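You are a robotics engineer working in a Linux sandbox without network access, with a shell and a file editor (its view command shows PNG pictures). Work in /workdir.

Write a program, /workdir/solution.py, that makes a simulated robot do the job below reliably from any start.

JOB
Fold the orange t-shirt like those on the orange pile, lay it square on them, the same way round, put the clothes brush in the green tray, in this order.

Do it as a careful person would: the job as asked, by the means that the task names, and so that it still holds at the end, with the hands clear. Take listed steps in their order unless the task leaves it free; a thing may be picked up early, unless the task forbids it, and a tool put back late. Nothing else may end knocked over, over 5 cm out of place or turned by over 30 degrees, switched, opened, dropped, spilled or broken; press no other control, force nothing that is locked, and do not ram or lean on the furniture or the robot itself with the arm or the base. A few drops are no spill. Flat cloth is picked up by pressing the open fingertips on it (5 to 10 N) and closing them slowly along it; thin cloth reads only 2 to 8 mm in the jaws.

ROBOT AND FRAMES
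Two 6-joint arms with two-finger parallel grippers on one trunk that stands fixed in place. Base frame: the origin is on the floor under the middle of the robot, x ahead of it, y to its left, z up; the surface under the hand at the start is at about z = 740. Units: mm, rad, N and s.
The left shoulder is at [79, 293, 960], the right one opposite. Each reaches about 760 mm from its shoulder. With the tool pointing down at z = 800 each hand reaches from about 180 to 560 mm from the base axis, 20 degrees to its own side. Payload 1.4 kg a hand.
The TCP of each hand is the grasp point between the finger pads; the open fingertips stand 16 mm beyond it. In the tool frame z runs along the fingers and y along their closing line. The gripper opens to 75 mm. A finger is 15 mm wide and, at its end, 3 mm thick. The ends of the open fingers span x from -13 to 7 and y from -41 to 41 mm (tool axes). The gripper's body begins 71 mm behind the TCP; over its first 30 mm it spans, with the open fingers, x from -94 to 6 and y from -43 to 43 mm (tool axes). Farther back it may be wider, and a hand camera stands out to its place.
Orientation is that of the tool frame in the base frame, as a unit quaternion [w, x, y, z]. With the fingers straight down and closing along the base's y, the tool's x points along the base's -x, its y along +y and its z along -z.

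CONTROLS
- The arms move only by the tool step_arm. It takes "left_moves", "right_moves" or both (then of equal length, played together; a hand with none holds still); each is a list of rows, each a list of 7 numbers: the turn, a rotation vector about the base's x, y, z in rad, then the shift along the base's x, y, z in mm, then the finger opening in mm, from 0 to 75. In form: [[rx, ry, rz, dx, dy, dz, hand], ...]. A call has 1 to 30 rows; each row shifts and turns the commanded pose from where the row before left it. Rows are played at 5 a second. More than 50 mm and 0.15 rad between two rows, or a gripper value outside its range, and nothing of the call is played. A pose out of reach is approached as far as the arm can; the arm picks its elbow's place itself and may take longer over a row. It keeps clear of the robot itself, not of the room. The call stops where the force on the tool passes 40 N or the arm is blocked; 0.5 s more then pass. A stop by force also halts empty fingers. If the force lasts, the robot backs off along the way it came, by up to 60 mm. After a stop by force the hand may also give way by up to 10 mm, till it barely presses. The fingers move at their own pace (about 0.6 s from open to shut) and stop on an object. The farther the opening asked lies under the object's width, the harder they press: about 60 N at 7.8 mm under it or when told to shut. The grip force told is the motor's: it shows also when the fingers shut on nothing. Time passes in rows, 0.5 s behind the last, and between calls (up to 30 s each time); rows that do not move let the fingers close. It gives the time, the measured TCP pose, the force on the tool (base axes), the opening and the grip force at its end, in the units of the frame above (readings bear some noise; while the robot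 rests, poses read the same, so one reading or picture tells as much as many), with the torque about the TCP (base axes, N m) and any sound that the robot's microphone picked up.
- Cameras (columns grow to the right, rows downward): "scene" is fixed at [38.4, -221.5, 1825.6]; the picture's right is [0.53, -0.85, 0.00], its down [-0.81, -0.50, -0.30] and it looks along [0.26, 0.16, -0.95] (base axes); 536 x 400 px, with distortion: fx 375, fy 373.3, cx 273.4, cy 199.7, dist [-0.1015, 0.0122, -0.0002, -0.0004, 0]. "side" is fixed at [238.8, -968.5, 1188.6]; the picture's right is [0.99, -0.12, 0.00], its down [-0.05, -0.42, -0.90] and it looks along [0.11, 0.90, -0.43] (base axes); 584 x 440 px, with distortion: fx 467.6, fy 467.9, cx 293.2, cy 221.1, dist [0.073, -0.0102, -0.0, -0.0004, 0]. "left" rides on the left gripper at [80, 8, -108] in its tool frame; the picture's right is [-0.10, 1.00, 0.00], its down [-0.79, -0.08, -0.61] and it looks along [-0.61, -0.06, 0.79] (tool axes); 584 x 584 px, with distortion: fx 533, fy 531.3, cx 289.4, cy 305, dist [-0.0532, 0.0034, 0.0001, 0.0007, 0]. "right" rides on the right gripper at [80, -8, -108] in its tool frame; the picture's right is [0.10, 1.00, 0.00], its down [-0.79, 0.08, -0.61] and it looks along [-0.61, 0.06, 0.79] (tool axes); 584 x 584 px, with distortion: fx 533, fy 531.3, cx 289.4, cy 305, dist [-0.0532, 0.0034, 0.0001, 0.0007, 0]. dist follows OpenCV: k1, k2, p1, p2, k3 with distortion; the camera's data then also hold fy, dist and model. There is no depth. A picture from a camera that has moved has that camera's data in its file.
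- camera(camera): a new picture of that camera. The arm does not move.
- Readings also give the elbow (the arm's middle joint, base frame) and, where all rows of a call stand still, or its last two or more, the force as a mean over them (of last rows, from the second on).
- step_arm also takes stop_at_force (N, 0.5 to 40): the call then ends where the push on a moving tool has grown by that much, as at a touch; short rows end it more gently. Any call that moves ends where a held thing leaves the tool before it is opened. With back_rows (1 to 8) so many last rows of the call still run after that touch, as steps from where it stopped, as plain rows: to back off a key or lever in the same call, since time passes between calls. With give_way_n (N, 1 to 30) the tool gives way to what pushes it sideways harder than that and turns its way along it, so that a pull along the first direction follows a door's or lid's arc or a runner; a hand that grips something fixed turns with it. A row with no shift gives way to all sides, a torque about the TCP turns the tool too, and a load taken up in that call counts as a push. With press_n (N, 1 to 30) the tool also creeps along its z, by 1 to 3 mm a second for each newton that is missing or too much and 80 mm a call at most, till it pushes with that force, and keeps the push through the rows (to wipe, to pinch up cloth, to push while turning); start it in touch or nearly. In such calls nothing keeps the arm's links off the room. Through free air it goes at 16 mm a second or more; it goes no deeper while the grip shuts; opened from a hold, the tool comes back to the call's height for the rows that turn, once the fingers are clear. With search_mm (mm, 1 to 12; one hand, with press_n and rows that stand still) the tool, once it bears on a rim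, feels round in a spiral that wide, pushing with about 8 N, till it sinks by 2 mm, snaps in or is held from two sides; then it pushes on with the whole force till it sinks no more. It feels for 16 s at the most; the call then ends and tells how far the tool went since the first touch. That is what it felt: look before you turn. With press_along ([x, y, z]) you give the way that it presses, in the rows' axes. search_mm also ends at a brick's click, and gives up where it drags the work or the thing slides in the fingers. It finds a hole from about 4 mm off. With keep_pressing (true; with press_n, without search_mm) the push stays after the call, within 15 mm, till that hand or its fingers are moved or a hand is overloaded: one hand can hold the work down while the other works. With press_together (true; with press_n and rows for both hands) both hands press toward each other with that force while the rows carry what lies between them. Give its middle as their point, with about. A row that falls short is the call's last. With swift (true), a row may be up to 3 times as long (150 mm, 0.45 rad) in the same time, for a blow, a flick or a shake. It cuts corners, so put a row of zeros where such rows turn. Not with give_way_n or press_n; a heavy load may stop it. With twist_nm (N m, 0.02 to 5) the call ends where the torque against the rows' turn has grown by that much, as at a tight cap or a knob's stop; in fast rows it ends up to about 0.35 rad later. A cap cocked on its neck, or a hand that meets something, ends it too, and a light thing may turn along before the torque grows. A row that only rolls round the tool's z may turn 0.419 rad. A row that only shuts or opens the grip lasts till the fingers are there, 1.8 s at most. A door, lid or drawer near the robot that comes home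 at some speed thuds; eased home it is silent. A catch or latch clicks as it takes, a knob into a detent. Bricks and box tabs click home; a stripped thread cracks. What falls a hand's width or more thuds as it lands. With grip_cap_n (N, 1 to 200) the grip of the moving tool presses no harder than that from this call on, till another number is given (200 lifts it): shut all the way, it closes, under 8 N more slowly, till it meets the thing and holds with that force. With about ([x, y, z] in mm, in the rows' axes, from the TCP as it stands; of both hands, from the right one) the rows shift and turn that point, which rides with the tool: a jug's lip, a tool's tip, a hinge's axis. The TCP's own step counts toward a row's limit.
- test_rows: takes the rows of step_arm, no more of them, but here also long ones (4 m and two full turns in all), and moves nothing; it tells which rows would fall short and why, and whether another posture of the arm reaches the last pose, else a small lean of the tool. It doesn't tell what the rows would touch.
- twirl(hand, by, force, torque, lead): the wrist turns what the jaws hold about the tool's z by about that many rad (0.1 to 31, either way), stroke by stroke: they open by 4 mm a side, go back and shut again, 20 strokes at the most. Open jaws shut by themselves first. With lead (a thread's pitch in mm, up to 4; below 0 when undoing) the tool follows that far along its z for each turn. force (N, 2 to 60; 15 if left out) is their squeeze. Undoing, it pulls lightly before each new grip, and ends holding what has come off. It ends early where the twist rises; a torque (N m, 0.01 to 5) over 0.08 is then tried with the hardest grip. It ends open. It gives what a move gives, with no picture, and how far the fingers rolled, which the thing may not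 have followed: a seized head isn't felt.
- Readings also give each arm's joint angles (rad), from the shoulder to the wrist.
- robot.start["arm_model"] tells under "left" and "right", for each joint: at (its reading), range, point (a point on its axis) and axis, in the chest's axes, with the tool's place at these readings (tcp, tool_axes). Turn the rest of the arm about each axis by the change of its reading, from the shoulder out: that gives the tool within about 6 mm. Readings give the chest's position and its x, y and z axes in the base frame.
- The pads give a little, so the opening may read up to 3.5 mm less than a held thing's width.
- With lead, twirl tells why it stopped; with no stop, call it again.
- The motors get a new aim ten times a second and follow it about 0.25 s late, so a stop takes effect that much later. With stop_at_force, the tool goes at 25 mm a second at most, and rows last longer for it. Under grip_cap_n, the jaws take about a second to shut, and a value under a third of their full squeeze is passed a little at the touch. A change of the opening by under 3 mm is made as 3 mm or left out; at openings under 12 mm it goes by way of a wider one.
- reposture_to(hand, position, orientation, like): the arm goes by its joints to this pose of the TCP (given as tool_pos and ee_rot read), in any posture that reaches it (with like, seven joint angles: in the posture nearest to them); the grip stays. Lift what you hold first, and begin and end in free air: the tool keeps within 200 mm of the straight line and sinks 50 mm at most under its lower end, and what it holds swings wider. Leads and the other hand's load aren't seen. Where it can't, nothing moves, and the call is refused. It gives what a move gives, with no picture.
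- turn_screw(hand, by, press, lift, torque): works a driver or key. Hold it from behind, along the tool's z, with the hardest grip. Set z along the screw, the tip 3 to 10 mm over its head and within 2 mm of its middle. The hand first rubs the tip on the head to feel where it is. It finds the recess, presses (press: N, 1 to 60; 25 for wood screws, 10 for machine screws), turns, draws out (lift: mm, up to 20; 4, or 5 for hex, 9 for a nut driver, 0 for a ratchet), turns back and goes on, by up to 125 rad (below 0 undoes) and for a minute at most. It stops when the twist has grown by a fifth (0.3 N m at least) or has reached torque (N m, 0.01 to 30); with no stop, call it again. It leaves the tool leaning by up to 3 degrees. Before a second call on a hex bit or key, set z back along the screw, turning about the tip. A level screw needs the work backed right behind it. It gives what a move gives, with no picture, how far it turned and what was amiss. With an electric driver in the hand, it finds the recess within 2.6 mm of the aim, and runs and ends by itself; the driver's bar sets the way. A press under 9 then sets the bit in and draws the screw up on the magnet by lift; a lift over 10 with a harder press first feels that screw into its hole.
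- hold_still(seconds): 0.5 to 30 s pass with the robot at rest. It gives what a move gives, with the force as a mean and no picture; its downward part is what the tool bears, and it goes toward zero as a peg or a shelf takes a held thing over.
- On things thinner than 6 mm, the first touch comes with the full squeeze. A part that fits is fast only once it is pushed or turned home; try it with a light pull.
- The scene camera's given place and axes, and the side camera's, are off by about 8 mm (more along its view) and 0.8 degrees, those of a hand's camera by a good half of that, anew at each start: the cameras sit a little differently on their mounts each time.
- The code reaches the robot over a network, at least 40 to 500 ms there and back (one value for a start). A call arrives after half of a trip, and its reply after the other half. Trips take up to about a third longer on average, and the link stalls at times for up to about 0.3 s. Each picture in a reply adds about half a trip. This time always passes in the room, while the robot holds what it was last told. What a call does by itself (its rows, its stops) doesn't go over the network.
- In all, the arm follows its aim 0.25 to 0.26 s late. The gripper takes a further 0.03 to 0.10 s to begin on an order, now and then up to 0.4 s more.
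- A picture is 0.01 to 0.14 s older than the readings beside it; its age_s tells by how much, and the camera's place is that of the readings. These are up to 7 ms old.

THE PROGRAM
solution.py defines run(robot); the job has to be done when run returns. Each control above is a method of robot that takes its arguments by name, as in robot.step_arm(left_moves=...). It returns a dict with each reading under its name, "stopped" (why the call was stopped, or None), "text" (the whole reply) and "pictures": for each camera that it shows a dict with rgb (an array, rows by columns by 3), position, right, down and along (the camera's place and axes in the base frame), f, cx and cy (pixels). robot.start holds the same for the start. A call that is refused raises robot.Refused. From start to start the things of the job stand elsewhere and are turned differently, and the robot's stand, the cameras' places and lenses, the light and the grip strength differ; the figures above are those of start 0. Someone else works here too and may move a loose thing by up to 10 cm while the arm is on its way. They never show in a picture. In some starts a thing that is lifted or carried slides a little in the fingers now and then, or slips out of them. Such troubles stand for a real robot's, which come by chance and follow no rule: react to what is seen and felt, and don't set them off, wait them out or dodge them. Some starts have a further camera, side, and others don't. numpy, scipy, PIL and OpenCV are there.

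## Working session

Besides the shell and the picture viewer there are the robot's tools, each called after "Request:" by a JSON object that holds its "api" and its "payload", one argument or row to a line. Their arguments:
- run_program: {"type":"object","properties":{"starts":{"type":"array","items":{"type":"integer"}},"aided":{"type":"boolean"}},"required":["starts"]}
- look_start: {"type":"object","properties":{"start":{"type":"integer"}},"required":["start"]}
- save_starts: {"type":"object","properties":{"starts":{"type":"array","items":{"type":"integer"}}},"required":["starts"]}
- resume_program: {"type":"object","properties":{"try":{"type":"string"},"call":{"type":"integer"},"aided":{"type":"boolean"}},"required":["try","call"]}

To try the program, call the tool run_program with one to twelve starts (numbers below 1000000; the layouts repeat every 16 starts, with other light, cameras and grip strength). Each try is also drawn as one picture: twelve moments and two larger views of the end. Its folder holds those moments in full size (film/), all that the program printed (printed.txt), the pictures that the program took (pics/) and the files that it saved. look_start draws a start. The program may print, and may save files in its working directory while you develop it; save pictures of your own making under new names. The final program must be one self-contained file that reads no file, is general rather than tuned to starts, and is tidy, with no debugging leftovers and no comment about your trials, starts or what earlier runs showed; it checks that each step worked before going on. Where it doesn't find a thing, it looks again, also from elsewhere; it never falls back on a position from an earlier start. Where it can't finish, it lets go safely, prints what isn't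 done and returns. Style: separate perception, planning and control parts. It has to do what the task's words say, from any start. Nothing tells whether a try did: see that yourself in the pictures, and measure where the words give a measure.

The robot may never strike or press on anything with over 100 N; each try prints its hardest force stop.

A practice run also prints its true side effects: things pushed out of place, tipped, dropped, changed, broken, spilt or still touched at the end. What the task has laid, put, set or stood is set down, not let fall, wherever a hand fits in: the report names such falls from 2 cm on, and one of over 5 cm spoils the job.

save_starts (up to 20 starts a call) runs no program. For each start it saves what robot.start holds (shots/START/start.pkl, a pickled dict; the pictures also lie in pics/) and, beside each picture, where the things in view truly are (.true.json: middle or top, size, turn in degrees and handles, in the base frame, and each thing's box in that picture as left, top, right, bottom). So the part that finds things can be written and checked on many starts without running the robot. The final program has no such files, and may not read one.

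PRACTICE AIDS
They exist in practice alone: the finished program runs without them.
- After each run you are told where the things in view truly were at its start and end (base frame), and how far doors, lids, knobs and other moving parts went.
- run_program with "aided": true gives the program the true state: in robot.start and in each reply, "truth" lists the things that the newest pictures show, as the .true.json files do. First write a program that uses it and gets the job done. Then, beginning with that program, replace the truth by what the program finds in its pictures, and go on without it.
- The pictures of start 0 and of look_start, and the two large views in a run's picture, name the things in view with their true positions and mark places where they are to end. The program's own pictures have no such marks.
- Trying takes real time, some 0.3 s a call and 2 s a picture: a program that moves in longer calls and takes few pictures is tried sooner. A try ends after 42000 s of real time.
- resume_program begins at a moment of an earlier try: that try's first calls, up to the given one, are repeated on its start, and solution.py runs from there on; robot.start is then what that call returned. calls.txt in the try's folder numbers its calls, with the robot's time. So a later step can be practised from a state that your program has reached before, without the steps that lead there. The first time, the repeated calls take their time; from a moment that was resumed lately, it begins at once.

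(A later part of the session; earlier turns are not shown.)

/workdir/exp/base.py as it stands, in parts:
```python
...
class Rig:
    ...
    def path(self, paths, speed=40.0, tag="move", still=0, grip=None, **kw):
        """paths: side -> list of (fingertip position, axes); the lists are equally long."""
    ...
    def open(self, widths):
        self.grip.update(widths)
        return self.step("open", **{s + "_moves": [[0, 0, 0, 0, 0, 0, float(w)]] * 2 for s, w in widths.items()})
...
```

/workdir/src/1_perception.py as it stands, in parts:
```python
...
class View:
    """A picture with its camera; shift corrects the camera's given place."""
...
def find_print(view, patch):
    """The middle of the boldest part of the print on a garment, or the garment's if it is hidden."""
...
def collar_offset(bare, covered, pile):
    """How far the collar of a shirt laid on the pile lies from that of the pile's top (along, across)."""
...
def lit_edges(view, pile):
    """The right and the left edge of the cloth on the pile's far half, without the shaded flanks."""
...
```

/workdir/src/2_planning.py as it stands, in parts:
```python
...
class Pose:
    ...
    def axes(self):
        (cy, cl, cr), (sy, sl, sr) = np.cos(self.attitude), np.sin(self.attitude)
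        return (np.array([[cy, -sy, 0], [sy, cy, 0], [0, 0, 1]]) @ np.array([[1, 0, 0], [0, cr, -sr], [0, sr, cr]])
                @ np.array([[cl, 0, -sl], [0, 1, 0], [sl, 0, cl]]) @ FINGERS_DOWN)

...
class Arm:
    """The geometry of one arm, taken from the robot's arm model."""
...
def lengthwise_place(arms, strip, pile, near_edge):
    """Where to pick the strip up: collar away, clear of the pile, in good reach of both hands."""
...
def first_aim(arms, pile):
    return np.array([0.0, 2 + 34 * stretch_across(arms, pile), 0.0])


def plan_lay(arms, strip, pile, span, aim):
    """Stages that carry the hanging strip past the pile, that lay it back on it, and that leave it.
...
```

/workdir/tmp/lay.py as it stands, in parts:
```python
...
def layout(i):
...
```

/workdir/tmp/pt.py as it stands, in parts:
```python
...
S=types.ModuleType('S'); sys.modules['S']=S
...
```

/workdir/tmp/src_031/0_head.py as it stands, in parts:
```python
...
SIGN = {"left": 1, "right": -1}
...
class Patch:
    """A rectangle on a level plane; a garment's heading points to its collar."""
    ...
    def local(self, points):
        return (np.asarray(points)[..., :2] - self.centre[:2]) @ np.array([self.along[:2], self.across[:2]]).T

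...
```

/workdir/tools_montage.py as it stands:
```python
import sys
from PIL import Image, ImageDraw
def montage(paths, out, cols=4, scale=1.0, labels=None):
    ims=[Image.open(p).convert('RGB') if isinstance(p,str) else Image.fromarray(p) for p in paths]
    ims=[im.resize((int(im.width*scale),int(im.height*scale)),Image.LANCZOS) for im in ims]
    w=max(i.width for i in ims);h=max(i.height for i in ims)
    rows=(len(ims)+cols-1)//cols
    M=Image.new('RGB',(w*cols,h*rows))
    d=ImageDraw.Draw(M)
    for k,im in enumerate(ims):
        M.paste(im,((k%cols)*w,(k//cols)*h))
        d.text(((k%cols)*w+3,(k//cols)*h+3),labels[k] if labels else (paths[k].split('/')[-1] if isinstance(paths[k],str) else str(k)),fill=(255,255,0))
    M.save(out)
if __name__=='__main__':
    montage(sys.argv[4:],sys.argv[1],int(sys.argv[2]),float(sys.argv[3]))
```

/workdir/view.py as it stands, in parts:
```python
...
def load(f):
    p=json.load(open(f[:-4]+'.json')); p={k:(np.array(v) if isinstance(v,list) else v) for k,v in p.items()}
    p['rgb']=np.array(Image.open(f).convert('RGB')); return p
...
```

```bash
cd /workdir && cat tmp/db.py tmp/rp.py tmp/fin.py tmp/wd.py; cat exp/dbg.py; cat exp/v10.py; cat tmp/pt.py; cat tmp/ed.py
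```

```text
"""db.py RUNS: index the scene pictures of each try (strip before/after slide, bare pile, lays, final) -> tmp/db.pkl"""
import sys,glob,pickle,os,re,ast
sys.path.insert(0,'tmp')
from pt import *
from multiprocessing import Pool
def one(d):
    n=num(d); x,y,_=layout(n%16)['orange shop t-shirt']['centre']; pl=layout(n%16)['folded orange t-shirt']
    true=S.Patch(*pl['centre'][:2],np.radians(pl['yaw']+90),199,180,778.0)
    calls=[l.split() for l in open(d+'/calls.txt') if l[0].isdigit()]
    cams=[(int(c[0]),float(c[1])) for c in calls if c[3]=='camera']
    fs=[f for f in sorted(glob.glob(d+'/pics/*.png')) if '/000_' not in f]
    if len(fs)!=len(cams): return None
    P=[(k,t,f) for (k,t),f in zip(cams,fs) if f.endswith('scene.png')]
    info=[]
    for k,t,f in P:
        p=S.garment_points(S.View(load(f)),S.Patch(x,y,0,300,300),S.around(true,30))
        info.append(None if p is None else (len(p)*4,S.enclosing(p),p))
    strips=[i for i,q in enumerate(info) if q and 50000<q[0]<68000 and q[1].length>350 and q[1].width<215]
    cross=[i for i in strips if abs(info[i][1].heading)>1.0]; long=[i for i in strips if abs(info[i][1].heading)<0.8]
    if not cross or not long: return None
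    a=max(cross,key=lambda i:info[i][0]); b=long[0]
    last=max(i for i,q in enumerate(info) if q)
    lays=[]
    for i in range(last+1,len(P)):
        if i>last+1 and (P[i][0]-P[i-1][0] not in (3,4,5) or not 9.5<P[i][1]-P[i-1][1]<14): break
        lays.append(i)
    piles=[(i,S.find_pile(S.View(load(P[i][2])),true)) for i in range(b+1,last+1)]
    piles=[(i,p) for i,p in piles if p is not None and p.length>165 and p.width>150]
    if not piles or not lays: return None
    truth={}
    if os.path.exists(d+'/log.txt'):
        L=open(d+'/log.txt').read().split('\n')
        for i,l in enumerate(L):
            m=re.match(r'\[(\d+)\] camera scene',l)
            if m and L[i+1].startswith('{'): truth[int(m[1])]=ast.literal_eval(L[i+1])
    def strip(i,h): return S.square_up(info[i][2],S.replace(info[i][1],heading=info[i][1].heading+(np.pi if abs(S.wrap(info[i][1].heading-h))>np.pi/2 else 0)))
    return dict(d=d,n=n,run=d[5:8],true=true,pile=piles[0][1],clear=P[piles[0][0]][2],bare=P[last][2],before=(P[a][2],strip(a,-np.pi/2)),after=(P[b][2],strip(b,0)),
                lays=[(P[i][2],truth.get(P[i][0])) for i in lays],later=[P[i][2] for i in range(lays[-1]+1,len(P))])
if __name__=='__main__':
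    old=pickle.load(open('tmp/db.pkl','rb')) if os.path.exists('tmp/db.pkl') else {}
    D=[d for r in sys.argv[1:] for d in dirs(r)]
    with Pool(6) as p: R=p.map(one,D)
    for d,r in zip(D,R):
        if r: old[d]=r
        else: print('none',d)
    pickle.dump(old,open('tmp/db.pkl','wb')); print(len(old))
"""replay lay_errors: rp.py RUN start:bare/cov,cov"""
import sys
sys.path.insert(0,'tmp')
from pt import *
import cv2
from tools_montage import montage
ims=[];lab=[]
for a in sys.argv[2:]:
    n,_,ps=a.partition(':'); n=int(n); d=f'runs/{sys.argv[1]}_start{n}'; A,_,B=ps.partition('/')
    V=lambda p:S.View(load(f'{d}/pics/{int(p):03d}_scene.png'))
    pl=layout(n%16)['folded orange t-shirt']; g=S.Patch(*pl['centre'][:2],np.radians(pl['yaw']+90),199,180,778.0)
    b0,b1=A.split(','); pile=S.find_pile(V(b0),g); bare=V(b1)
    for p in B.split(','):
        cov=V(p)
        print(n,p,fmt(pile),'collar',S.collar_offset(bare,cov,pile),'edges',S.lit_edges(bare,pile),S.lit_edges(cov,S.replace(pile,z=pile.z+S.PACKET/3)),'err',S.lay_errors(bare,cov,pile))
        r=S.around(pile,45)
        for v,z in ((bare,pile.z),(cov,pile.z+31)):
            s=S.seams(v,S.replace(r,z=z))[::-1,::-1]; ims.append(cv2.resize(np.dstack([np.clip(128+s*1500,0,255).astype(np.uint8)]*3),None,fx=1.6,fy=1.6)); lab.append(f'{n} {p}')
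montage(ims,'tmp/a.png',6,1,lab)
"""fin.py RUN: packet on the pile (least hidden late scene picture), in the true pile's frame; edges relative to the pile's"""
import sys,os,glob
sys.path.insert(0,'tmp')
from pt import *
import cv2
from scipy import ndimage
from tools_montage import montage
H=150; N=300
def plan(f,patch,shift=0.0): return S.Plan(S.View(load(f),shift),S.replace(patch,length=2*H,width=2*H),1.0)
def blob(p):
    b=p.blobs(ndimage.binary_opening(p.orange(),iterations=2)&(p.red>0.0),8000)
    b=[x for x in b if x[H,H]]
    return b[0] if b else None
def img(p): return (np.clip(np.dstack([p.red,p.green,p.blue])[::-1,::-1],0,1.1)*225).astype(np.uint8).copy()
ims=[];lab=[]
for d in dirs(sys.argv[1]):
    n=num(d)
    if sys.argv[2:] and str(n) not in sys.argv[2].split(','): continue
    pl=layout(n%16)['folded orange t-shirt']; pile=S.Patch(*pl['centre'][:2],np.radians(pl['yaw']+90),199,180,781.0)
    fs=sorted(glob.glob(d+'/pics/*scene.png'))
    flat=[S.garment_points(S.View(load(f)),S.Patch(*layout(n%16)['orange shop t-shirt']['centre'][:2],0,300,300),S.around(pile,30)) is not None for f in fs]
    early=[f for f,x in zip(fs,flat) if x][1:8]; late=fs[max(i for i,x in enumerate(flat) if x)+1:][-7:]
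    def area(f,z):
        b=blob(plan(f,S.replace(pile,z=z))); return 0 if b is None or b.sum()>48000 else b.sum()
    fb=max(early,key=lambda f:area(f,781.0)); fc=max(late,key=lambda f:area(f,800.0))
    off=pile.at(-22,0)-S.find_print(S.View(load(fb)),pile); off[2]=0
    p0=plan(fb,pile,off); p1=plan(fc,S.replace(pile,z=797.0),off); out=[]
    for p in (p0,p1):
        o=blob(p); lit=o&(p.red>0.72*np.median(p.red[o])); lit=ndimage.binary_fill_holes(ndimage.binary_closing(ndimage.binary_opening(lit,iterations=2),iterations=5))
        q=pile.local(p.points[lit]); lo,hi=np.percentile(q,[0.2,99.8],axis=0); out.append(np.r_[hi[0],lo[0],hi[1],lo[1]])
    box=S.square_up(p1.points[lit],S.replace(pile,z=797.0))
    e=out[1]-out[0]
    print(n,f'L{n%16}',f'pile {out[0].round()} packet {out[1].round()} | edges far,near,left,right {e.round()} size {(e[0]-e[1]):.0f},{(e[2]-e[3]):.0f} turn {np.degrees(box.heading-pile.heading):.0f}',fc[-13:-10])
    im=img(p1); cv2.rectangle(im,(H-90,H-100),(H+90,H+100),(0,0,255),1); ims.append(im); lab.append(str(n))
    sd=sorted(glob.glob(d+'/pics/*side.png'))
montage(ims,'tmp/a.png',6,1,lab)
import sys,pickle
sys.path.insert(0,'tmp')
from pt import *
DB=pickle.load(open('tmp/db.pkl','rb')); R=[]
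def I(a): return ','.join(f'{x:.0f}' for x in np.ravel(a))
for d,r in DB.items():
    if sys.argv[1:] and r['run'] not in sys.argv[1:]: continue
    row=[]
    for f,g in (r['before'],r['after']):
        v=S.View(load(f)); pts=S.garment_points(v,g,r['pile']); a,b=S.edges(pts,g,np.array([-.46,0,.36])*g.length)
        row+=[*(b-a),g.local(S.find_print(v,g))[1]-(a[2]+b[2]+a[1]+b[1])/4]
    pile=r['pile']; e0=S.lit_edges(S.View(load(r['clear'])),pile)
    W=[np.ptp(S.lit_edges(S.View(load(f)),S.replace(pile,z=pile.z+10)))-np.ptp(e0) for f,_ in r['lays']]
    R.append(row+[W[0],W[-1],len(W)]); print(r['run'],r['n'],f"L{r['n']%16}",'before',I(row[:4]),'after',I(row[4:]),'lays',I(W))
R=np.array(R); print(np.nanmean(R,0).round(1)); print(np.nanstd(R,0).round(1)); ok=np.isfinite(R).all(1); print(np.corrcoef(R[ok].T)[8].round(2))
import os, time, pickle
_run = run
class Spy:
    """Logs calls; hides the truth from the program."""
    def __init__(self, robot):
        self.robot, self.Refused = robot, robot.Refused
        self.start = dict(robot.start)
        self.truth = {t["name"] + ("" if "size" not in t or t.get("centre", [0, 0, 999])[2] > 760 or "folded" not in t["name"] else " low"): t for t in self.start.get("truth", [])}
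        self.log = open("log.txt", "a"); self.n = 0; self.cpu = time.process_time()
    def say(self, *a):
        self.log.write(" ".join(map(str, a)) + "\n"); self.log.flush()
    def where(self):
        import sys
        f = sys._getframe(2); out = []
        while f and f.f_code.co_name != "run":
            out.append(f.f_code.co_name); f = f.f_back
        return "<".join(n for n in out if n not in ("play", "follow", "move", "picture", "views", "find", "wrapped"))[:44]
    def step_arm(self, **kw):
        cpu = time.process_time() - self.cpu
        r = self.robot.step_arm(**kw); self.n += 1
        self.cpu = time.process_time()
        out = f"[{self.n}] {self.where()} t={r['clock']} cpu={cpu:.1f}" + (f" STOP={r['stopped'][:90]}" if r["stopped"] else "")
        for s in SIDES:
            if s + "_moves" in kw:
                w, x, y, z = r[s + "_ee_rot"]; R = Rotation.from_quat([x, y, z, w]).as_matrix()
                e = np.degrees(Rotation.from_matrix(R @ FINGERS_DOWN).as_euler("ZXY"))
                out += f" | {s[0]}{len(kw[s + '_moves'])} {np.round(np.array(r[s + '_tool_pos']) + 16 * R[:, 2]).astype(int)} {np.round([e[0], -e[2], e[1]]).astype(int)} F={np.round(r[s + '_wrist_force']).astype(int)} w={r[s + '_width']}"
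        notes = [l for l in r["text"].split("\n") if l.strip() and not l.startswith(("clock", "left_", "right_", "chest", "left joints", "right joints", "stopped in", "truth"))]
        self.say(out + ("\n      NOTE " + " / ".join(notes)[:300] if notes else ""))
        return r
    def camera(self, camera):
        r = self.robot.camera(camera=camera); self.n += 1
        self.say(f"[{self.n}] camera {camera} {self.where()}")
        for t in r.get("truth", []):
            if t["name"] == "orange shop t-shirt" and camera == "scene":
                self.say({k: v for k, v in t.items() if k != "box"})
            if t["name"] == "clothes brush":
                self.say("   brush", t["centre"], t["yaw"], t["tilt"])
        return r

def _fmt(p):
    if isinstance(p, Patch): return f"({p.x:.0f},{p.y:.0f},{p.z:.0f} {math.degrees(p.heading):.1f}d {p.length:.0f}x{p.width:.0f})"
    if isinstance(p, (tuple, list)): return " ".join(map(_fmt, p))
    if isinstance(p, np.ndarray): return str(np.round(p, 1))
    return str(p) if p is None or isinstance(p, (bool, float)) else ""

def _watch(spy, name):
    f = getattr(Job, name)
    def wrapped(self, *a, **k):
        out = f(self, *a, **k)
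        spy.say("   >", name, a[0] if a and isinstance(a[0], str) else "", _fmt(out))
        return out
    setattr(Job, name, wrapped)

def run(robot):
    spy = Spy(robot)
    sid = IDS.get(tuple(int(round(x * 10)) for x in robot.start["pictures"]["scene"]["position"]), -1) if "pictures" in robot.start and "scene" in robot.start["pictures"] else -1
    for name in ("find", "touch_print", "disturbed"):
        _watch(spy, name)
    global collar_offset
    offset_of = collar_offset
    def collar_offset(*a):
        out = offset_of(*a); spy.say("   > collar", _fmt(out)); return out
    global lay_errors
    errors_of = lay_errors
    def lay_errors(*a):
        out = errors_of(*a); spy.say("   > errors", _fmt(out)); return out
    global tray_offset
    tray_of = tray_offset
    def tray_offset(*a):
        out = tray_of(*a); spy.say("   > tray offset", out); return out
    lay = Job.lay_on_pile
    def inspect(self, strip):
        move = self.rig.move; hung = []
        def hang(stages, speed=40.0, *a, **k):
            if speed == 14.0 and not hung:
                hung.append(1)
                spy.camera("scene")
                if "side" in robot.start["pictures"]: spy.camera("side")
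            move(stages, speed, *a, **k)
        self.rig.move = hang
        lay(self, strip)
        self.rig.move = move
        p = self.pile
        self.rig.travel({"left": rest_pose(self.arms, "left"), "right": self.arms["right"].fit(Pose(p.at(-85, -8, 215), p.heading, rad(-15)))}, {"right": OPEN})
        spy.camera("right")
    Job.lay_on_pile = inspect
    if "vary" in globals():
        vary(sid, spy)
    try:
        (globals().get("main") or _run)(spy)
    except Exception:
        import traceback
        print(traceback.format_exc()[-900:])
    if any(k == "side" for k in robot.start.get("pictures", {})):
        spy.camera("side")
def vary(sid, spy):
    k = int(abs(spy.start["pictures"]["scene"]["position"][0]) * 10) % 3
    spy.say("VAR", ["roll", "press", "rollpress"][k])
    def lay_on_pile(self, strip):
        self.pile = self.find_pile(strip)
        strip, _ = self.take(strip, strip_pinches, STRIP_PINCH, align_to_waist)
        bare, aim, lay = View(self.scene, self.pile_shift), first_aim(self.arms, self.pile), None
        self.haul(plan_hang(self.arms, strip, self.pile), 25.0)
        span = min(self.rig.span(), TAUT_SPAN)
        for _ in range(MOST_LAYS):
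            back = lay and [shifted(stage, UP * 25) for stage in reversed(lay)]
            carry, lay, leave = plan_lay(self.arms, strip, self.pile, span, aim)
            self.haul(back + carry[-1:] if back else carry, 23.0, 3)
            self.haul(lay, 14.0)
            errors = lay_errors(bare, View(self.rig.picture("scene"), self.pile_shift), self.pile)
            if abs(errors).max() <= LAY_PLAY:
                break
            aim = np.clip(aim - errors, -MOST_AIM, MOST_AIM)
        rig, pile = self.rig, self.pile
        def look(name):
            spy.say("   #", name); spy.camera("scene")
            if "side" in spy.start["pictures"]: spy.camera("side")
        end = lay[-1]
        if k != 1:
            rolled = [fitted(self.arms, {s: Pose(p.tip - pile.along * 5 * sh - UP * 6 * sh, p.yaw, p.lean, p.roll + SIGN[s] * rad(30) * sh) for s, p in end.items()}, STEADY_LEAN) for sh in (0.5, 1.0)]
            rig.follow(rolled, 10.0)
            leave = [fitted(self.arms, {s: replace(p.shifted(-pile.along * b + UP * u + SIGN[s] * pile.across * o), roll=p.roll * r) for s, p in rolled[-1].items()}, STEADY_LEAN) for b, u, o, r in ((22, 16, 8, 1), (30, 80, 20, 0.5))]
        if k != 0:
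            rig.press(SIDES, 3)
        look("held")
        rig.grip(dict.fromkeys(SIDES, 24.0))
        rig.move(leave, 20.0)
        look("left")
        def hands(along, span, up):
            return fitted(self.arms, middle_hold(pile.moved(along=along, z=pile.z + up), span, rad(30)), STEADY_LEAN)
        rig.grip(dict.fromkeys(SIDES, 16.0))
        rig.move([hands(-pile.length / 2 + 12, 56, 75), hands(-pile.length / 2 + 12, 56, 45)], 20.0)
        rig.press(SIDES, 4)
        rig.rise(SIDES, 60)
        look("patted")
        rig.move([hands(-pile.length / 2 + 45, 56, 75), hands(-pile.length / 2 + 45, 56, 30)], 20.0)
        rig.move([hands(-pile.length / 2 + 10, 58, 24), hands(-pile.length / 2 - 12, 60, 24)], 8.0)
        rig.rise(SIDES, 60)
        look("stroked")
        if self.find("pile", partial(overhang, pile=self.pile), [self.pile], self.pile_shift) > 70:
            raise Trouble("the shirt does not lie square on the pile")
    def inspect(self, strip):
        lay_on_pile(self, strip)
        p = self.pile
        self.rig.travel({"left": rest_pose(self.arms, "left"), "right": self.arms["right"].fit(Pose(p.at(-85, -8, 215), p.heading, rad(-15)))}, {"right": OPEN})
        spy.camera("right")
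    Job.lay_on_pile = inspect
import sys,glob,pickle,numpy as np,time
sys.path.insert(0,'.');sys.path.insert(0,'tmp')
from lay import layout
from view import load,dirs
import types
S=types.ModuleType('S'); sys.modules['S']=S
exec(compile('\n'.join(open(f).read() for f in sorted(glob.glob('src/*.py'))),'src','exec'),S.__dict__)
def fmt(p): return 'None' if p is None else f'({p.x:.0f},{p.y:.0f},{np.degrees(p.heading):.1f}d,{p.length:.0f}x{p.width:.0f})'
def num(d): return int(''.join(c for c in d.split('start')[-1].split('_')[0] if c.isdigit()))
def sub(p,*pairs):
    p='/workdir/'+p
    s=open(p).read()
    for a,b in zip(pairs[::2],pairs[1::2]):
        assert s.count(a)==1,(p,a,s.count(a))
        s=s.replace(a,b)
    open(p,'w').write(s)
```

```bash
cd /workdir && cat tmp/le.py tmp/ly2.py; ls runs | head -80 | tr '\n' ' '; nproc
```

```text
import sys,re,subprocess
sys.path.insert(0,'.')
from view import dirs
for run in sys.argv[1:]:
    out=subprocess.run(['python3','tmp/ly2.py',run],capture_output=True,text=True).stdout.split('== ')[1:]
    for d,o in zip(dirs(run),out):
        E=[l[12:].strip() for l in open(d+'/log.txt') if '> errors' in l]
        rows=o.strip().split('\n')
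        for e,r in zip(E,rows[1:]): print(run,rows[0].ljust(7),r.split('|')[1][:-12].ljust(52),e)
"""per lay: hands at start/end, neck, hem in the pile's frame"""
import re,ast
from pt import *
def I(a): return ','.join(f'{x:.0f}' for x in np.ravel(a))
for d in dirs(sys.argv[1]):
    n=num(d)
    if sys.argv[2:] and str(n) not in sys.argv[2].split(','): continue
    pl=layout(n%16)['folded orange t-shirt']; pc=np.array(pl['centre'][:2]); th=np.radians(pl['yaw']+90); F=np.array([[np.cos(th),np.sin(th)],[-np.sin(th),np.cos(th)]])
    lines=open(d+'/log.txt').read().split('\n'); H=[]; tag=''
    print('==',n,n%16)
    for i,l in enumerate(lines):
        if l.startswith('   # '): tag=l[5:]
        m=re.findall(r'\| [lr]\d+ \[([-\d ]+)\] \[([-\d ]+)\]',l)
        if len(m)==2 and 'haul' in l: H.append(np.array([[*a.split(),*b.split()] for a,b in m],float))
        if re.match(r'\[\d+\] camera scene lay_on_pile',l) and lines[i+1].startswith('{') and H:
            t=ast.literal_eval(lines[i+1]); hem=(np.array(t['own_corners'])[:2,:2]-pc)@F.T; c=(np.array(t['corners'])[:,:2]-pc)@F.T
            def hands(h):
                p=(h[:,:2]-pc)@F.T; dd=p[0]-p[1]; return f'{I(p.mean(0))} s{np.linalg.norm(dd)/2:.0f} t{np.degrees(np.arctan2(-dd[0],dd[1])):.0f}'
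            s=max(H[-4:],key=lambda h:((h[:,:2].mean(0)-pc)@F[0]) if abs((h[:,:2].mean(0)-pc)@F[1])<90 else -1e9)
            far=c[c[:,0]>0,1]; near=c[c[:,0]<0,1]
            print(f' {tag} start {hands(s)} L{I(s[0,3:]-[np.degrees(th)-90,0,0])} R{I(s[1,3:]-[np.degrees(th)+90,0,0])} end {hands(H[-1])} | neck {I(F@(np.array(t["neck"][:2])-pc))} hem {I(hem.mean(0))} far {I(np.sort(far)[::-1])} near {I(np.sort(near)[::-1])} o{t["lies_open"]} z{t["top_z"]:.0f}'); H=[]
002_start1 003_start0 004_start0 004_start8 006_start104 006_start120 006_start136 006_start152 006_start168 006_start184 006_start24 006_start40 006_start56 006_start72 006_start8 006_start88 007_start0 007_start112 007_start16 007_start32 007_start48 007_start64 007_start80 007_start96 008_start0 008_start16 008_start32 008_start48 008_start64 008_start80 009_start0 009_start112 009_start16 009_start32 009_start48 009_start64 009_start80 009_start96 010_start0 010_start112 010_start16 010_start32 010_start48 010_start64 010_start80 010_start96 012_start0 012_start112 012_start128 012_start144 012_start16 012_start160 012_start176 012_start32 012_start48 012_start64 012_start80 012_start96 013_start0 013_start112 013_start128 013_start144 013_start16 013_start32 013_start48 013_start64 013_start80 013_start96 014_start0 014_start14 014_start3 015_start0 015_start10 015_start12 015_start14 015_start19 015_start3 015_start5 016_start0 016_start1 2
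```

```bash
cd /workdir && cat > tmp/lg.py <<'EOF'
"""logo / collar / outline offsets against truth"""
import sys,pickle
sys.path.insert(0,'tmp')
from pt import *
DB=pickle.load(open('tmp/db.pkl','rb')); R=[]
def I(a): return 'None' if a is None else ','.join(f'{x:.0f}' for x in np.ravel(a))
for d,r in DB.items():
    if sys.argv[1:] and r['run'] not in sys.argv[1:]: continue
    pile=r['pile']; clear=S.View(load(r['clear'])); bare=S.View(load(r['bare']))
    l0=pile.local(S.find_print(clear,pile)); l1=pile.local(S.find_print(bare,pile)); e0=S.lit_edges(bare,pile)
    for f,t in r['lays']:
        v=S.View(load(f)); c=S.collar_offset(bare,v,pile)
        l=pile.local(S.find_print(v,S.replace(pile,z=pile.z+31)))
        e=S.lit_edges(v,S.replace(pile,z=pile.z+10))
        tr=None if t is None else r['true'].local(np.array(t['neck']))-[88,0]
        print(r['run'],r['n'],f"L{r['n']%16}",'true',I(tr),'collar',I(c),'logo0',I(l0),I(l1),'logo',I(l-l0),'edges',I(None if e is None or e0 is None else e-e0))
EOF
python3 tmp/lg.py
```

```text
029 104 L8 true -3,11 collar -3,8 logo0 -24,-0 -24,-0 logo 68,36 edges 6,18
029 107 L11 true -6,-7 collar -9,-4 logo0 -24,0 -18,0 logo -2,-0 edges -3,-6
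029 107 L11 true -5,-7 collar -6,-4 logo0 -24,0 -18,0 logo -4,-0 edges -3,-8
029 108 L12 true -3,-1 collar -4,2 logo0 -26,0 -26,0 logo 0,8 edges -12,2
029 108 L12 true -2,-2 collar -3,2 logo0 -26,0 -26,0 logo 2,8 edges -11,1
029 115 L3 true 89,197 collar 3,16 logo0 -26,-0 -26,-0 logo 6,18 edges 6,3
029 117 L5 true -14,18 collar -12,12 logo0 -26,0 50,-42 logo -4,6 edges -3,10
029 118 L6 true -8,27 collar -9,33 logo0 -24,2 -22,-0 logo -2,32 edges -1,31
029 118 L6 true -4,10 collar -4,12 logo0 -24,2 -22,-0 logo 18,20 edges -11,22
029 118 L6 true -5,11 collar -3,12 logo0 -24,2 -22,-0 logo 2,22 edges -9,24
029 119 L7 true -11,-16 collar -16,-10 logo0 -26,-0 -26,-0 logo -12,-8 edges -12,8
029 119 L7 true 6,-0 collar 2,4 logo0 -26,-0 -26,-0 logo 4,-2 edges -2,2
029 119 L7 true 7,1 collar 3,6 logo0 -26,-0 -26,-0 logo 6,-2 edges -2,4
029 121 L9 true -9,13 collar -3,8 logo0 -24,-0 -18,-2 logo 2,8 edges 4,13
029 135 L7 true -12,-9 collar -15,-4 logo0 -26,2 -10,-6 logo -10,-8 edges -15,-14
029 135 L7 true 7,2 collar 3,9 logo0 -26,2 -10,-6 logo 6,-4 edges -9,-3
029 135 L7 true 8,1 collar 4,4 logo0 -26,2 -10,-6 logo 4,-2 edges -8,12
029 147 L3 true 92,206 collar -4,12 logo0 -26,-0 -26,-0 logo -2,12 edges 4,-1
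029 151 L7 true -19,-5 collar -21,-8 logo0 -26,-0 -26,-0 logo -16,-6 edges 0,3
029 151 L7 true -2,1 collar -3,3 logo0 -26,-0 -26,-0 logo 0,-2 edges -1,14
030 115 L3 true -1,-13 collar 2,-12 logo0 -26,-0 -26,-0 logo 4,-6 edges -6,-3
030 115 L3 true -1,9 collar 0,6 logo0 -26,-0 -26,-0 logo 4,2 edges 8,18
030 115 L3 true 15,-2 collar 18,-2 logo0 -26,-0 -26,-0 logo 24,-10 edges -1,6
030 123 L11 true 2,-8 collar 3,-6 logo0 -28,-0 -28,-0 logo 10,-2 edges -14,-8
030 131 L3 true 8,-9 collar 10,-10 logo0 -26,2 -26,-0 logo 14,-6 edges -1,1
030 133 L5 true -10,12 collar -6,12 logo0 -26,-0 -26,2 logo 4,-2 edges 3,15
030 133 L5 true -9,13 collar -4,12 logo0 -26,-0 -26,2 logo 4,-2 edges 3,15
030 134 L6 true 4,34 collar 8,38 logo0 -26,-0 -26,-0 logo 12,26 edges -5,24
030 134 L6 true -0,7 collar 6,9 logo0 -26,-0 -26,-0 logo 10,10 edges -20,8
030 134 L6 true -5,10 collar 2,12 logo0 -26,-0 -26,-0 logo 2,6 edges -15,9
030 136 L8 true -1,-8 collar 2,-4 logo0 -26,2 -26,2 logo 18,6 edges 0,1
030 137 L9 true -1,21 collar 2,21 logo0 -24,-0 -16,-2 logo 6,14 edges 1,3
030 137 L9 true -2,4 collar -2,3 logo0 -24,-0 -16,-2 logo 2,6 edges -10,-12
030 147 L3 true 0,-1 collar 2,-3 logo0 -26,0 -24,0 logo 10,4 edges -12,7
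030 163 L3 true -2,9 collar 0,9 logo0 -26,-0 -26,-0 logo 6,8 edges -2,15
030 163 L3 true -2,11 collar 0,10 logo0 -26,-0 -26,-0 logo 6,8 edges -2,16
030 167 L7 true -9,-19 collar -3,-20 logo0 -26,-0 -20,-2 logo 0,-12 edges -19,1
030 167 L7 true 3,8 collar 2,6 logo0 -26,-0 -20,-2 logo 4,0 edges -4,16
030 179 L3 true 8,-4 collar 12,-9 logo0 -24,0 44,-34 logo 20,-10 edges -14,-18
030 179 L3 true -9,10 collar -6,4 logo0 -24,0 44,-34 logo 2,-2 edges -5,2
030 195 L3 true 106,210 collar -2,3 logo0 -26,-0 -26,-0 logo 0,4 edges 2,0
031 115 L3 true 4,14 collar 2,12 logo0 -26,-0 -26,-0 logo 8,14 edges -6,-4
031 126 L14 true -2,-21 collar 0,-18 logo0 -24,0 -22,0 logo 4,-8 edges -17,0
031 126 L14 true 1,-2 collar 3,0 logo0 -24,0 -22,0 logo 6,2 edges -4,4
031 132 L4 true -0,-8 collar 0,-6 logo0 -28,-0 -28,-0 logo 8,4 edges -10,22
031 132 L4 true 2,-6 collar 0,2 logo0 -28,-0 -28,-0 logo 8,4 edges -12,21
031 133 L5 true -6,-8 collar -4,-9 logo0 -26,0 -26,0 logo -2,-4 edges -12,2
031 134 L6 true 10,16 collar 10,15 logo0 -26,-0 -26,-0 logo 12,18 edges 4,-3
031 135 L7 true -4,-13 collar -3,-15 logo0 -26,-0 -18,-2 logo -2,-10 edges -21,-7
031 137 L9 true 2,4 collar 4,10 logo0 -26,-0 -16,-0 logo 10,8 edges 0,-13
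031 149 L5 true -13,17 collar -14,22 logo0 -26,0 48,-40 logo -6,6 edges -8,21
031 149 L5 true -1,1 collar 0,6 logo0 -26,0 48,-40 logo 6,-2 edges -29,12
031 149 L5 true -1,6 collar -2,9 logo0 -26,0 48,-40 logo 8,-2 edges -16,18
031 163 L3 true 2,2 collar 6,-2 logo0 -26,-0 -26,-0 logo 10,-6 edges -6,5
031 167 L7 true -8,-20 collar -6,-18 logo0 -26,-0 -20,-2 logo -2,-14 edges -21,-5
031 167 L7 true -1,-4 collar -2,-2 logo0 -26,-0 -20,-2 logo 2,-6 edges -15,14
031 195 L3 true -5,26 collar -2,21 logo0 -26,-0 -26,-0 logo 4,10 edges 2,20
031 195 L3 true -10,14 collar -4,8 logo0 -26,-0 -26,-0 logo 2,4 edges 2,9
032 200 L8 true None collar 4,9 logo0 -22,0 -24,-0 logo 20,12 edges 3,10
032 201 L9 true None collar 2,21 logo0 -26,0 42,-46 logo 6,22 edges -24,20
032 201 L9 true None collar -4,18 logo0 -26,0 42,-46 logo 4,14 edges -10,21
032 201 L9 true None collar -2,0 logo0 -26,0 42,-46 logo 12,4 edges -21,10
032 202 L10 true None collar 4,15 logo0 -26,-0 -26,-0 logo 6,6 edges 4,3
032 203 L11 true None collar 6,0 logo0 -26,-0 -26,-0 logo 8,2 edges -6,-10
032 204 L12 true None collar -6,-3 logo0 -26,0 -22,-0 logo 2,-0 edges -22,3
032 204 L12 true None collar -4,-2 logo0 -26,0 -22,-0 logo 0,0 edges -21,-2
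032 205 L13 true None collar -8,9 logo0 -26,-0 -8,-4 logo -2,6 edges -16,9
032 206 L14 true None collar -4,-24 logo0 -24,0 58,-36 logo 4,-14 edges -18,87
032 206 L14 true None collar 4,-10 logo0 -24,0 58,-36 logo 10,-2 edges -3,78
032 207 L15 true None collar -2,-12 logo0 -26,-0 -26,-0 logo 12,-6 edges -10,0
032 207 L15 true None collar 0,-14 logo0 -26,-0 -26,-0 logo 8,-6 edges -10,1
032 208 L0 true None collar -8,8 logo0 -26,-0 -26,2 logo -4,4 edges -7,4
032 209 L1 true None collar -2,3 logo0 -26,-0 -26,-0 logo -0,2 edges -3,-3
032 210 L2 true None collar 3,9 logo0 -26,0 -26,0 logo 6,-0 edges 1,7
032 211 L3 true None collar -4,-3 logo0 -24,-0 -24,-0 logo -2,-8 edges 3,12
033 212 L4 true None collar 0,-22 logo0 -26,0 -26,0 logo 4,-6 edges -1,3
033 212 L4 true None collar 2,-15 logo0 -26,0 -26,0 logo 10,-4 edges 0,12
033 212 L4 true None collar 4,-14 logo0 -26,0 -26,0 logo 10,-4 edges 2,8
033 213 L5 true None collar -12,24 logo0 -26,-0 -24,-0 logo -6,6 edges -1,18
033 213 L5 true None collar 2,3 logo0 -26,-0 -24,-0 logo 2,-2 edges -21,8
033 213 L5 true None collar -2,0 logo0 -26,-0 -24,-0 logo -2,-4 edges -20,9
033 214 L6 true None collar 3,22 logo0 -26,2 -26,2 logo 4,22 edges -20,-3
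033 214 L6 true None collar -3,6 logo0 -26,2 -26,2 logo -0,10 edges -21,0
033 214 L6 true None collar -4,-2 logo0 -26,2 -26,2 logo 4,8 edges -23,-3
033 215 L7 true None collar 21,8 logo0 -28,0 -26,0 logo -10,-6 edges -24,6
033 215 L7 true None collar 2,8 logo0 -28,0 -26,0 logo -32,-8 edges -22,12
033 216 L8 true None collar -2,-2 logo0 -26,0 -26,0 logo 8,4 edges -8,-2
033 216 L8 true None collar -2,0 logo0 -26,0 -26,0 logo 2,-0 edges -6,-2
033 217 L9 true None collar -3,24 logo0 -24,0 62,-28 logo 18,4 edges -3,66
033 218 L10 true None collar 2,2 logo0 -26,0 -26,0 logo 2,-2 edges -17,-1
033 218 L10 true None collar 3,0 logo0 -26,0 -26,0 logo 4,-2 edges -17,-1
033 219 L11 true None collar 2,4 logo0 -26,-0 -26,-0 logo 4,8 edges -7,4
033 220 L12 true None collar -2,2 logo0 -26,-0 -26,-0 logo 0,8 edges -16,1
033 221 L13 true None collar -10,3 logo0 -26,-0 -24,0 logo -8,2 edges -24,20
033 221 L13 true None collar -8,4 logo0 -26,-0 -24,0 logo -6,2 edges -22,27
033 222 L14 true None collar -3,-22 logo0 -26,0 48,-56 logo 6,-8 edges -14,38
033 222 L14 true None collar 2,-8 logo0 -26,0 48,-56 logo 10,2 edges 1,50
033 223 L15 true None collar 3,-12 logo0 -24,0 -22,-0 logo 12,-2 edges -13,0
```

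```bash
cd /workdir && python3 - <<'EOF'
import sys,pickle
sys.path.insert(0,'tmp')
from pt import *
DB=pickle.load(open('tmp/db.pkl','rb'))
r=DB['runs/031_start149']; print(r['lays'][-1][1]); print(layout(5)['folded orange t-shirt'])
EOF
ls runs/033_start221; python3 tmp/ly2.py 031 | cut -d'|' -f2
```

```text
{'name': 'orange shop t-shirt', 'centre': [382.0, -319.0, 795.0], 'corners': [[437.0, -208.0, 796.0], [308.0, -254.0, 803.0], [325.0, -399.0, 794.0], [472.0, -413.0, 796.0]], 'top_z': 837.0, 'own_corners': [[459.0, -262.0, 785.0], [478.0, -352.0, 789.0], [460.0, -313.0, 788.0], [432.0, -339.0, 795.0]], 'lies_open': 0.26, 'neck': [471.0, -307.0, 787.0]}
{'name': 'folded orange t-shirt', 'centre': [384.0, -318.0, 770.0], 'size': [180.0, 199.0, 20.0], 'yaw': -87.0, 'tilt': 0, 'foot_top_z': [760.0, 781.0]}
calls.txt
film
film.png
pics
printed.txt
solution.py
== 115 3
 neck 92,14 hem 73,-1 far 95,-82 near 75,-72 o0.24 z844
== 126 14
 neck 86,-21 hem 69,-29 far 72,-104 near 73,-84 o0.24 z825
 neck 89,-2 hem 79,-17 far 91,-87 near 78,-79 o0.25 z823
== 132 4
 neck 88,-8 hem 64,-3 far 105,-81 near 82,-69 o0.26 z825
 neck 90,-6 hem 68,-10 far 105,-81 near 82,-68 o0.26 z824
== 133 5
 neck 82,-8 hem 57,2 far 86,-103 near 73,-73 o0.25 z831
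== 134 6
 neck 98,16 hem 53,-0 far 87,-75 near 88,-70 o0.25 z840
== 135 7
 neck 84,-13 hem 63,-17 far 89,-94 near 71,-85 o0.27 z836
== 137 9
 neck 90,4 hem 79,12 far 76,-72 near 78,-77 o0.24 z828
== 149 5
 neck 75,17 hem 70,-0 far 108,-79 near 69,-70 o0.25 z835
 neck 87,1 hem 82,-9 far 97,-105 near 65,-79 o0.26 z838
 neck 87,6 hem 85,7 far 107,-99 near 68,-78 o0.26 z837
== 163 3
 neck 90,2 hem 63,-3 far 92,-93 near 68,-75 o0.25 z842
== 167 7
 neck 80,-20 hem 59,-4 far 85,-95 near 61,-88 o0.26 z837
 neck 87,-4 hem 68,2 far 107,-79 near 64,-83 o0.27 z837
== 179 3
== 195 3
 neck 83,26 hem 75,-2 far 109,-64 near 64,-73 o0.24 z850
 neck 78,14 hem 70,-7 far 97,-81 near 60,-79 o0.23 z850
```

```bash
cd /workdir && python3 tmp/fin.py 032 | cut -d'|' -f2; python3 tmp/fin.py 033 | cut -d'|' -f2
```

```text
 edges far,near,left,right [ 7.  7. 10.  2.] size 0,8 turn 3 151
 edges far,near,left,right [ -2.  -5.  -3. -14.] size 3,11 turn -2 141
 edges far,near,left,right [ 5. -6.  5.  6.] size 11,-1 turn 3 126
 edges far,near,left,right [ 9.  0. -9. -3.] size 9,-6 turn -1 126
 edges far,near,left,right [  1.   1.  -3. -17.] size 0,14 turn -3 137
 edges far,near,left,right [ -0.  -7.   9. -14.] size 7,23 turn 2 129
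 edges far,near,left,right [12.  9. -2. -2.] size 3,0 turn -4 129
 edges far,near,left,right [ 2. -5.  0. -8.] size 7,8 turn 1 151
 edges far,near,left,right [ -0. -13.   2.  -7.] size 13,9 turn -2 127
 edges far,near,left,right [ 5. -3. -3. -1.] size 8,-2 turn 1 124
 edges far,near,left,right [9. 2. 5. 4.] size 7,1 turn 3 126
 edges far,near,left,right [  2. -10.  13.   5.] size 12,8 turn 5 134
 edges far,near,left,right [ 5.  2. 11.  2.] size 3,9 turn 1 120
 edges far,near,left,right [  1. -12.  11. -13.] size 13,24 turn 7 134
 edges far,near,left,right [  1. -10.  19. -14.] size 11,33 turn 5 137
 edges far,near,left,right [  1. -38.  15. -19.] size 39,34 turn 9 141
 edges far,near,left,right [ 1. -1. -1. -4.] size 2,3 turn -1 139
 edges far,near,left,right [ 7. -6.  4.  2.] size 13,2 turn 3 131
 edges far,near,left,right [  3.  -4.  -2. -13.] size 7,11 turn -2 140
 edges far,near,left,right [ 5. -3.  6. -5.] size 8,11 turn 4 141
 edges far,near,left,right [  4.  -1.   3. -14.] size 5,17 turn 0 133
 edges far,near,left,right [ -2.  -9.  25. -20.] size 7,45 turn 5 161
 edges far,near,left,right [8. 4. 7. 2.] size 4,5 turn 0 130
 edges far,near,left,right [  3.  -3.  -1. -11.] size 6,10 turn 0 128
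```

```bash
cd /workdir && cat > tmp/hl.py <<'EOF'
import sys,pickle
sys.path.insert(0,'tmp')
from pt import *
def I(a): return ','.join(f'{x:.0f}' for x in np.ravel(a))
for n in (0,1,3,4,6,7,8,13,14,15):
    st=pickle.load(open(f'shots/{n}/start.pkl','rb')); chest=np.array(st['chest position'],float)
    arms={s:S.Arm(st['arm_model'][s],chest) for s in S.SIDES}
    x,y,_=layout(n)['orange shop t-shirt']['centre']; pl=layout(n)['folded orange t-shirt']
    pile=S.Patch(*pl['centre'][:2],np.radians(pl['yaw']+90),199,180,778.0)
    strip=S.lengthwise_place(arms,S.Patch(x+15,y-15,-np.pi/2,400,150),pile,x-199)
    out=''
    for hl in (38,50):
        S.HANG_LEAN=np.radians(hl)
        carry,lay,leave=S.plan_lay(arms,strip,pile,52,S.first_aim(arms,pile))
        for k in (0,2):
          for s in S.SIDES:
            p=lay[k][s]; z=p.axes[:,2]; yy=p.axes[:,1]
            inward=-S.SIGN[s]*pile.across
            out+=f' {s[0]}{k}[{I(np.degrees(p.attitude)-[np.degrees(pile.heading)-S.SIGN[s]*90,0,0])}]'
        out+=f' a{pile.local(lay[0]["left"].tip)[0]:.0f} |'
    print(n,out)
EOF
python3 tmp/hl.py
```

```text
0  l0[8,72,18] r0[-31,68,-17] l2[8,72,18] r2[-35,68,-12] a142 | l0[8,84,18] r0[-37,79,-11] l2[8,84,18] r2[-41,78,-10] a142 |
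1  l0[5,72,18] r0[-19,70,-19] l2[5,72,18] r2[-22,69,-17] a145 | l0[5,84,18] r0[-25,81,-13] l2[5,84,18] r2[-28,80,-13] a145 |
3  l0[8,73,20] r0[-13,72,-21] l2[1,72,18] r2[-5,72,-18] a149 | l0[2,84,18] r0[-13,84,-21] l2[1,84,18] r2[-11,83,-18] a149 |
4  l0[31,93,24] r0[-24,70,-25] l2[13,74,20] r2[-25,69,-17] a109 | l0[35,100,25] r0[-32,82,-13] l2[10,84,18] r2[-31,80,-12] a112 |
6  l0[37,83,29] r0[-8,71,-21] l2[11,73,20] r2[-6,71,-17] a117 | l0[42,91,23] r0[-14,83,-14] l2[9,84,19] r2[-12,83,-18] a125 |
7  l0[1,72,18] r0[-8,71,-18] l2[1,72,18] r2[-11,72,-16] a149 | l0[1,84,18] r0[-15,83,-18] l2[1,84,18] r2[-17,82,-14] a149 |
8  l0[8,72,18] r0[-23,69,-16] l2[8,72,18] r2[-27,69,-14] a142 | l0[8,84,18] r0[-29,80,-12] l2[8,84,18] r2[-33,78,-11] a142 |
13  l0[3,72,18] r0[-10,71,-17] l2[3,72,18] r2[-12,71,-16] a147 | l0[3,84,18] r0[-16,82,-15] l2[3,84,18] r2[-18,81,-13] a147 |
14  l0[3,72,18] r0[-14,70,-17] l2[3,72,18] r2[-18,71,-14] a147 | l0[3,84,18] r0[-20,80,-13] l2[3,84,18] r2[-24,81,-12] a147 |
15  l0[25,86,25] r0[-25,69,-17] l2[10,72,18] r2[-29,68,-17] a129 | l0[31,96,21] r0[-32,80,-12] l2[10,84,18] r2[-35,79,-11] a135 |
```

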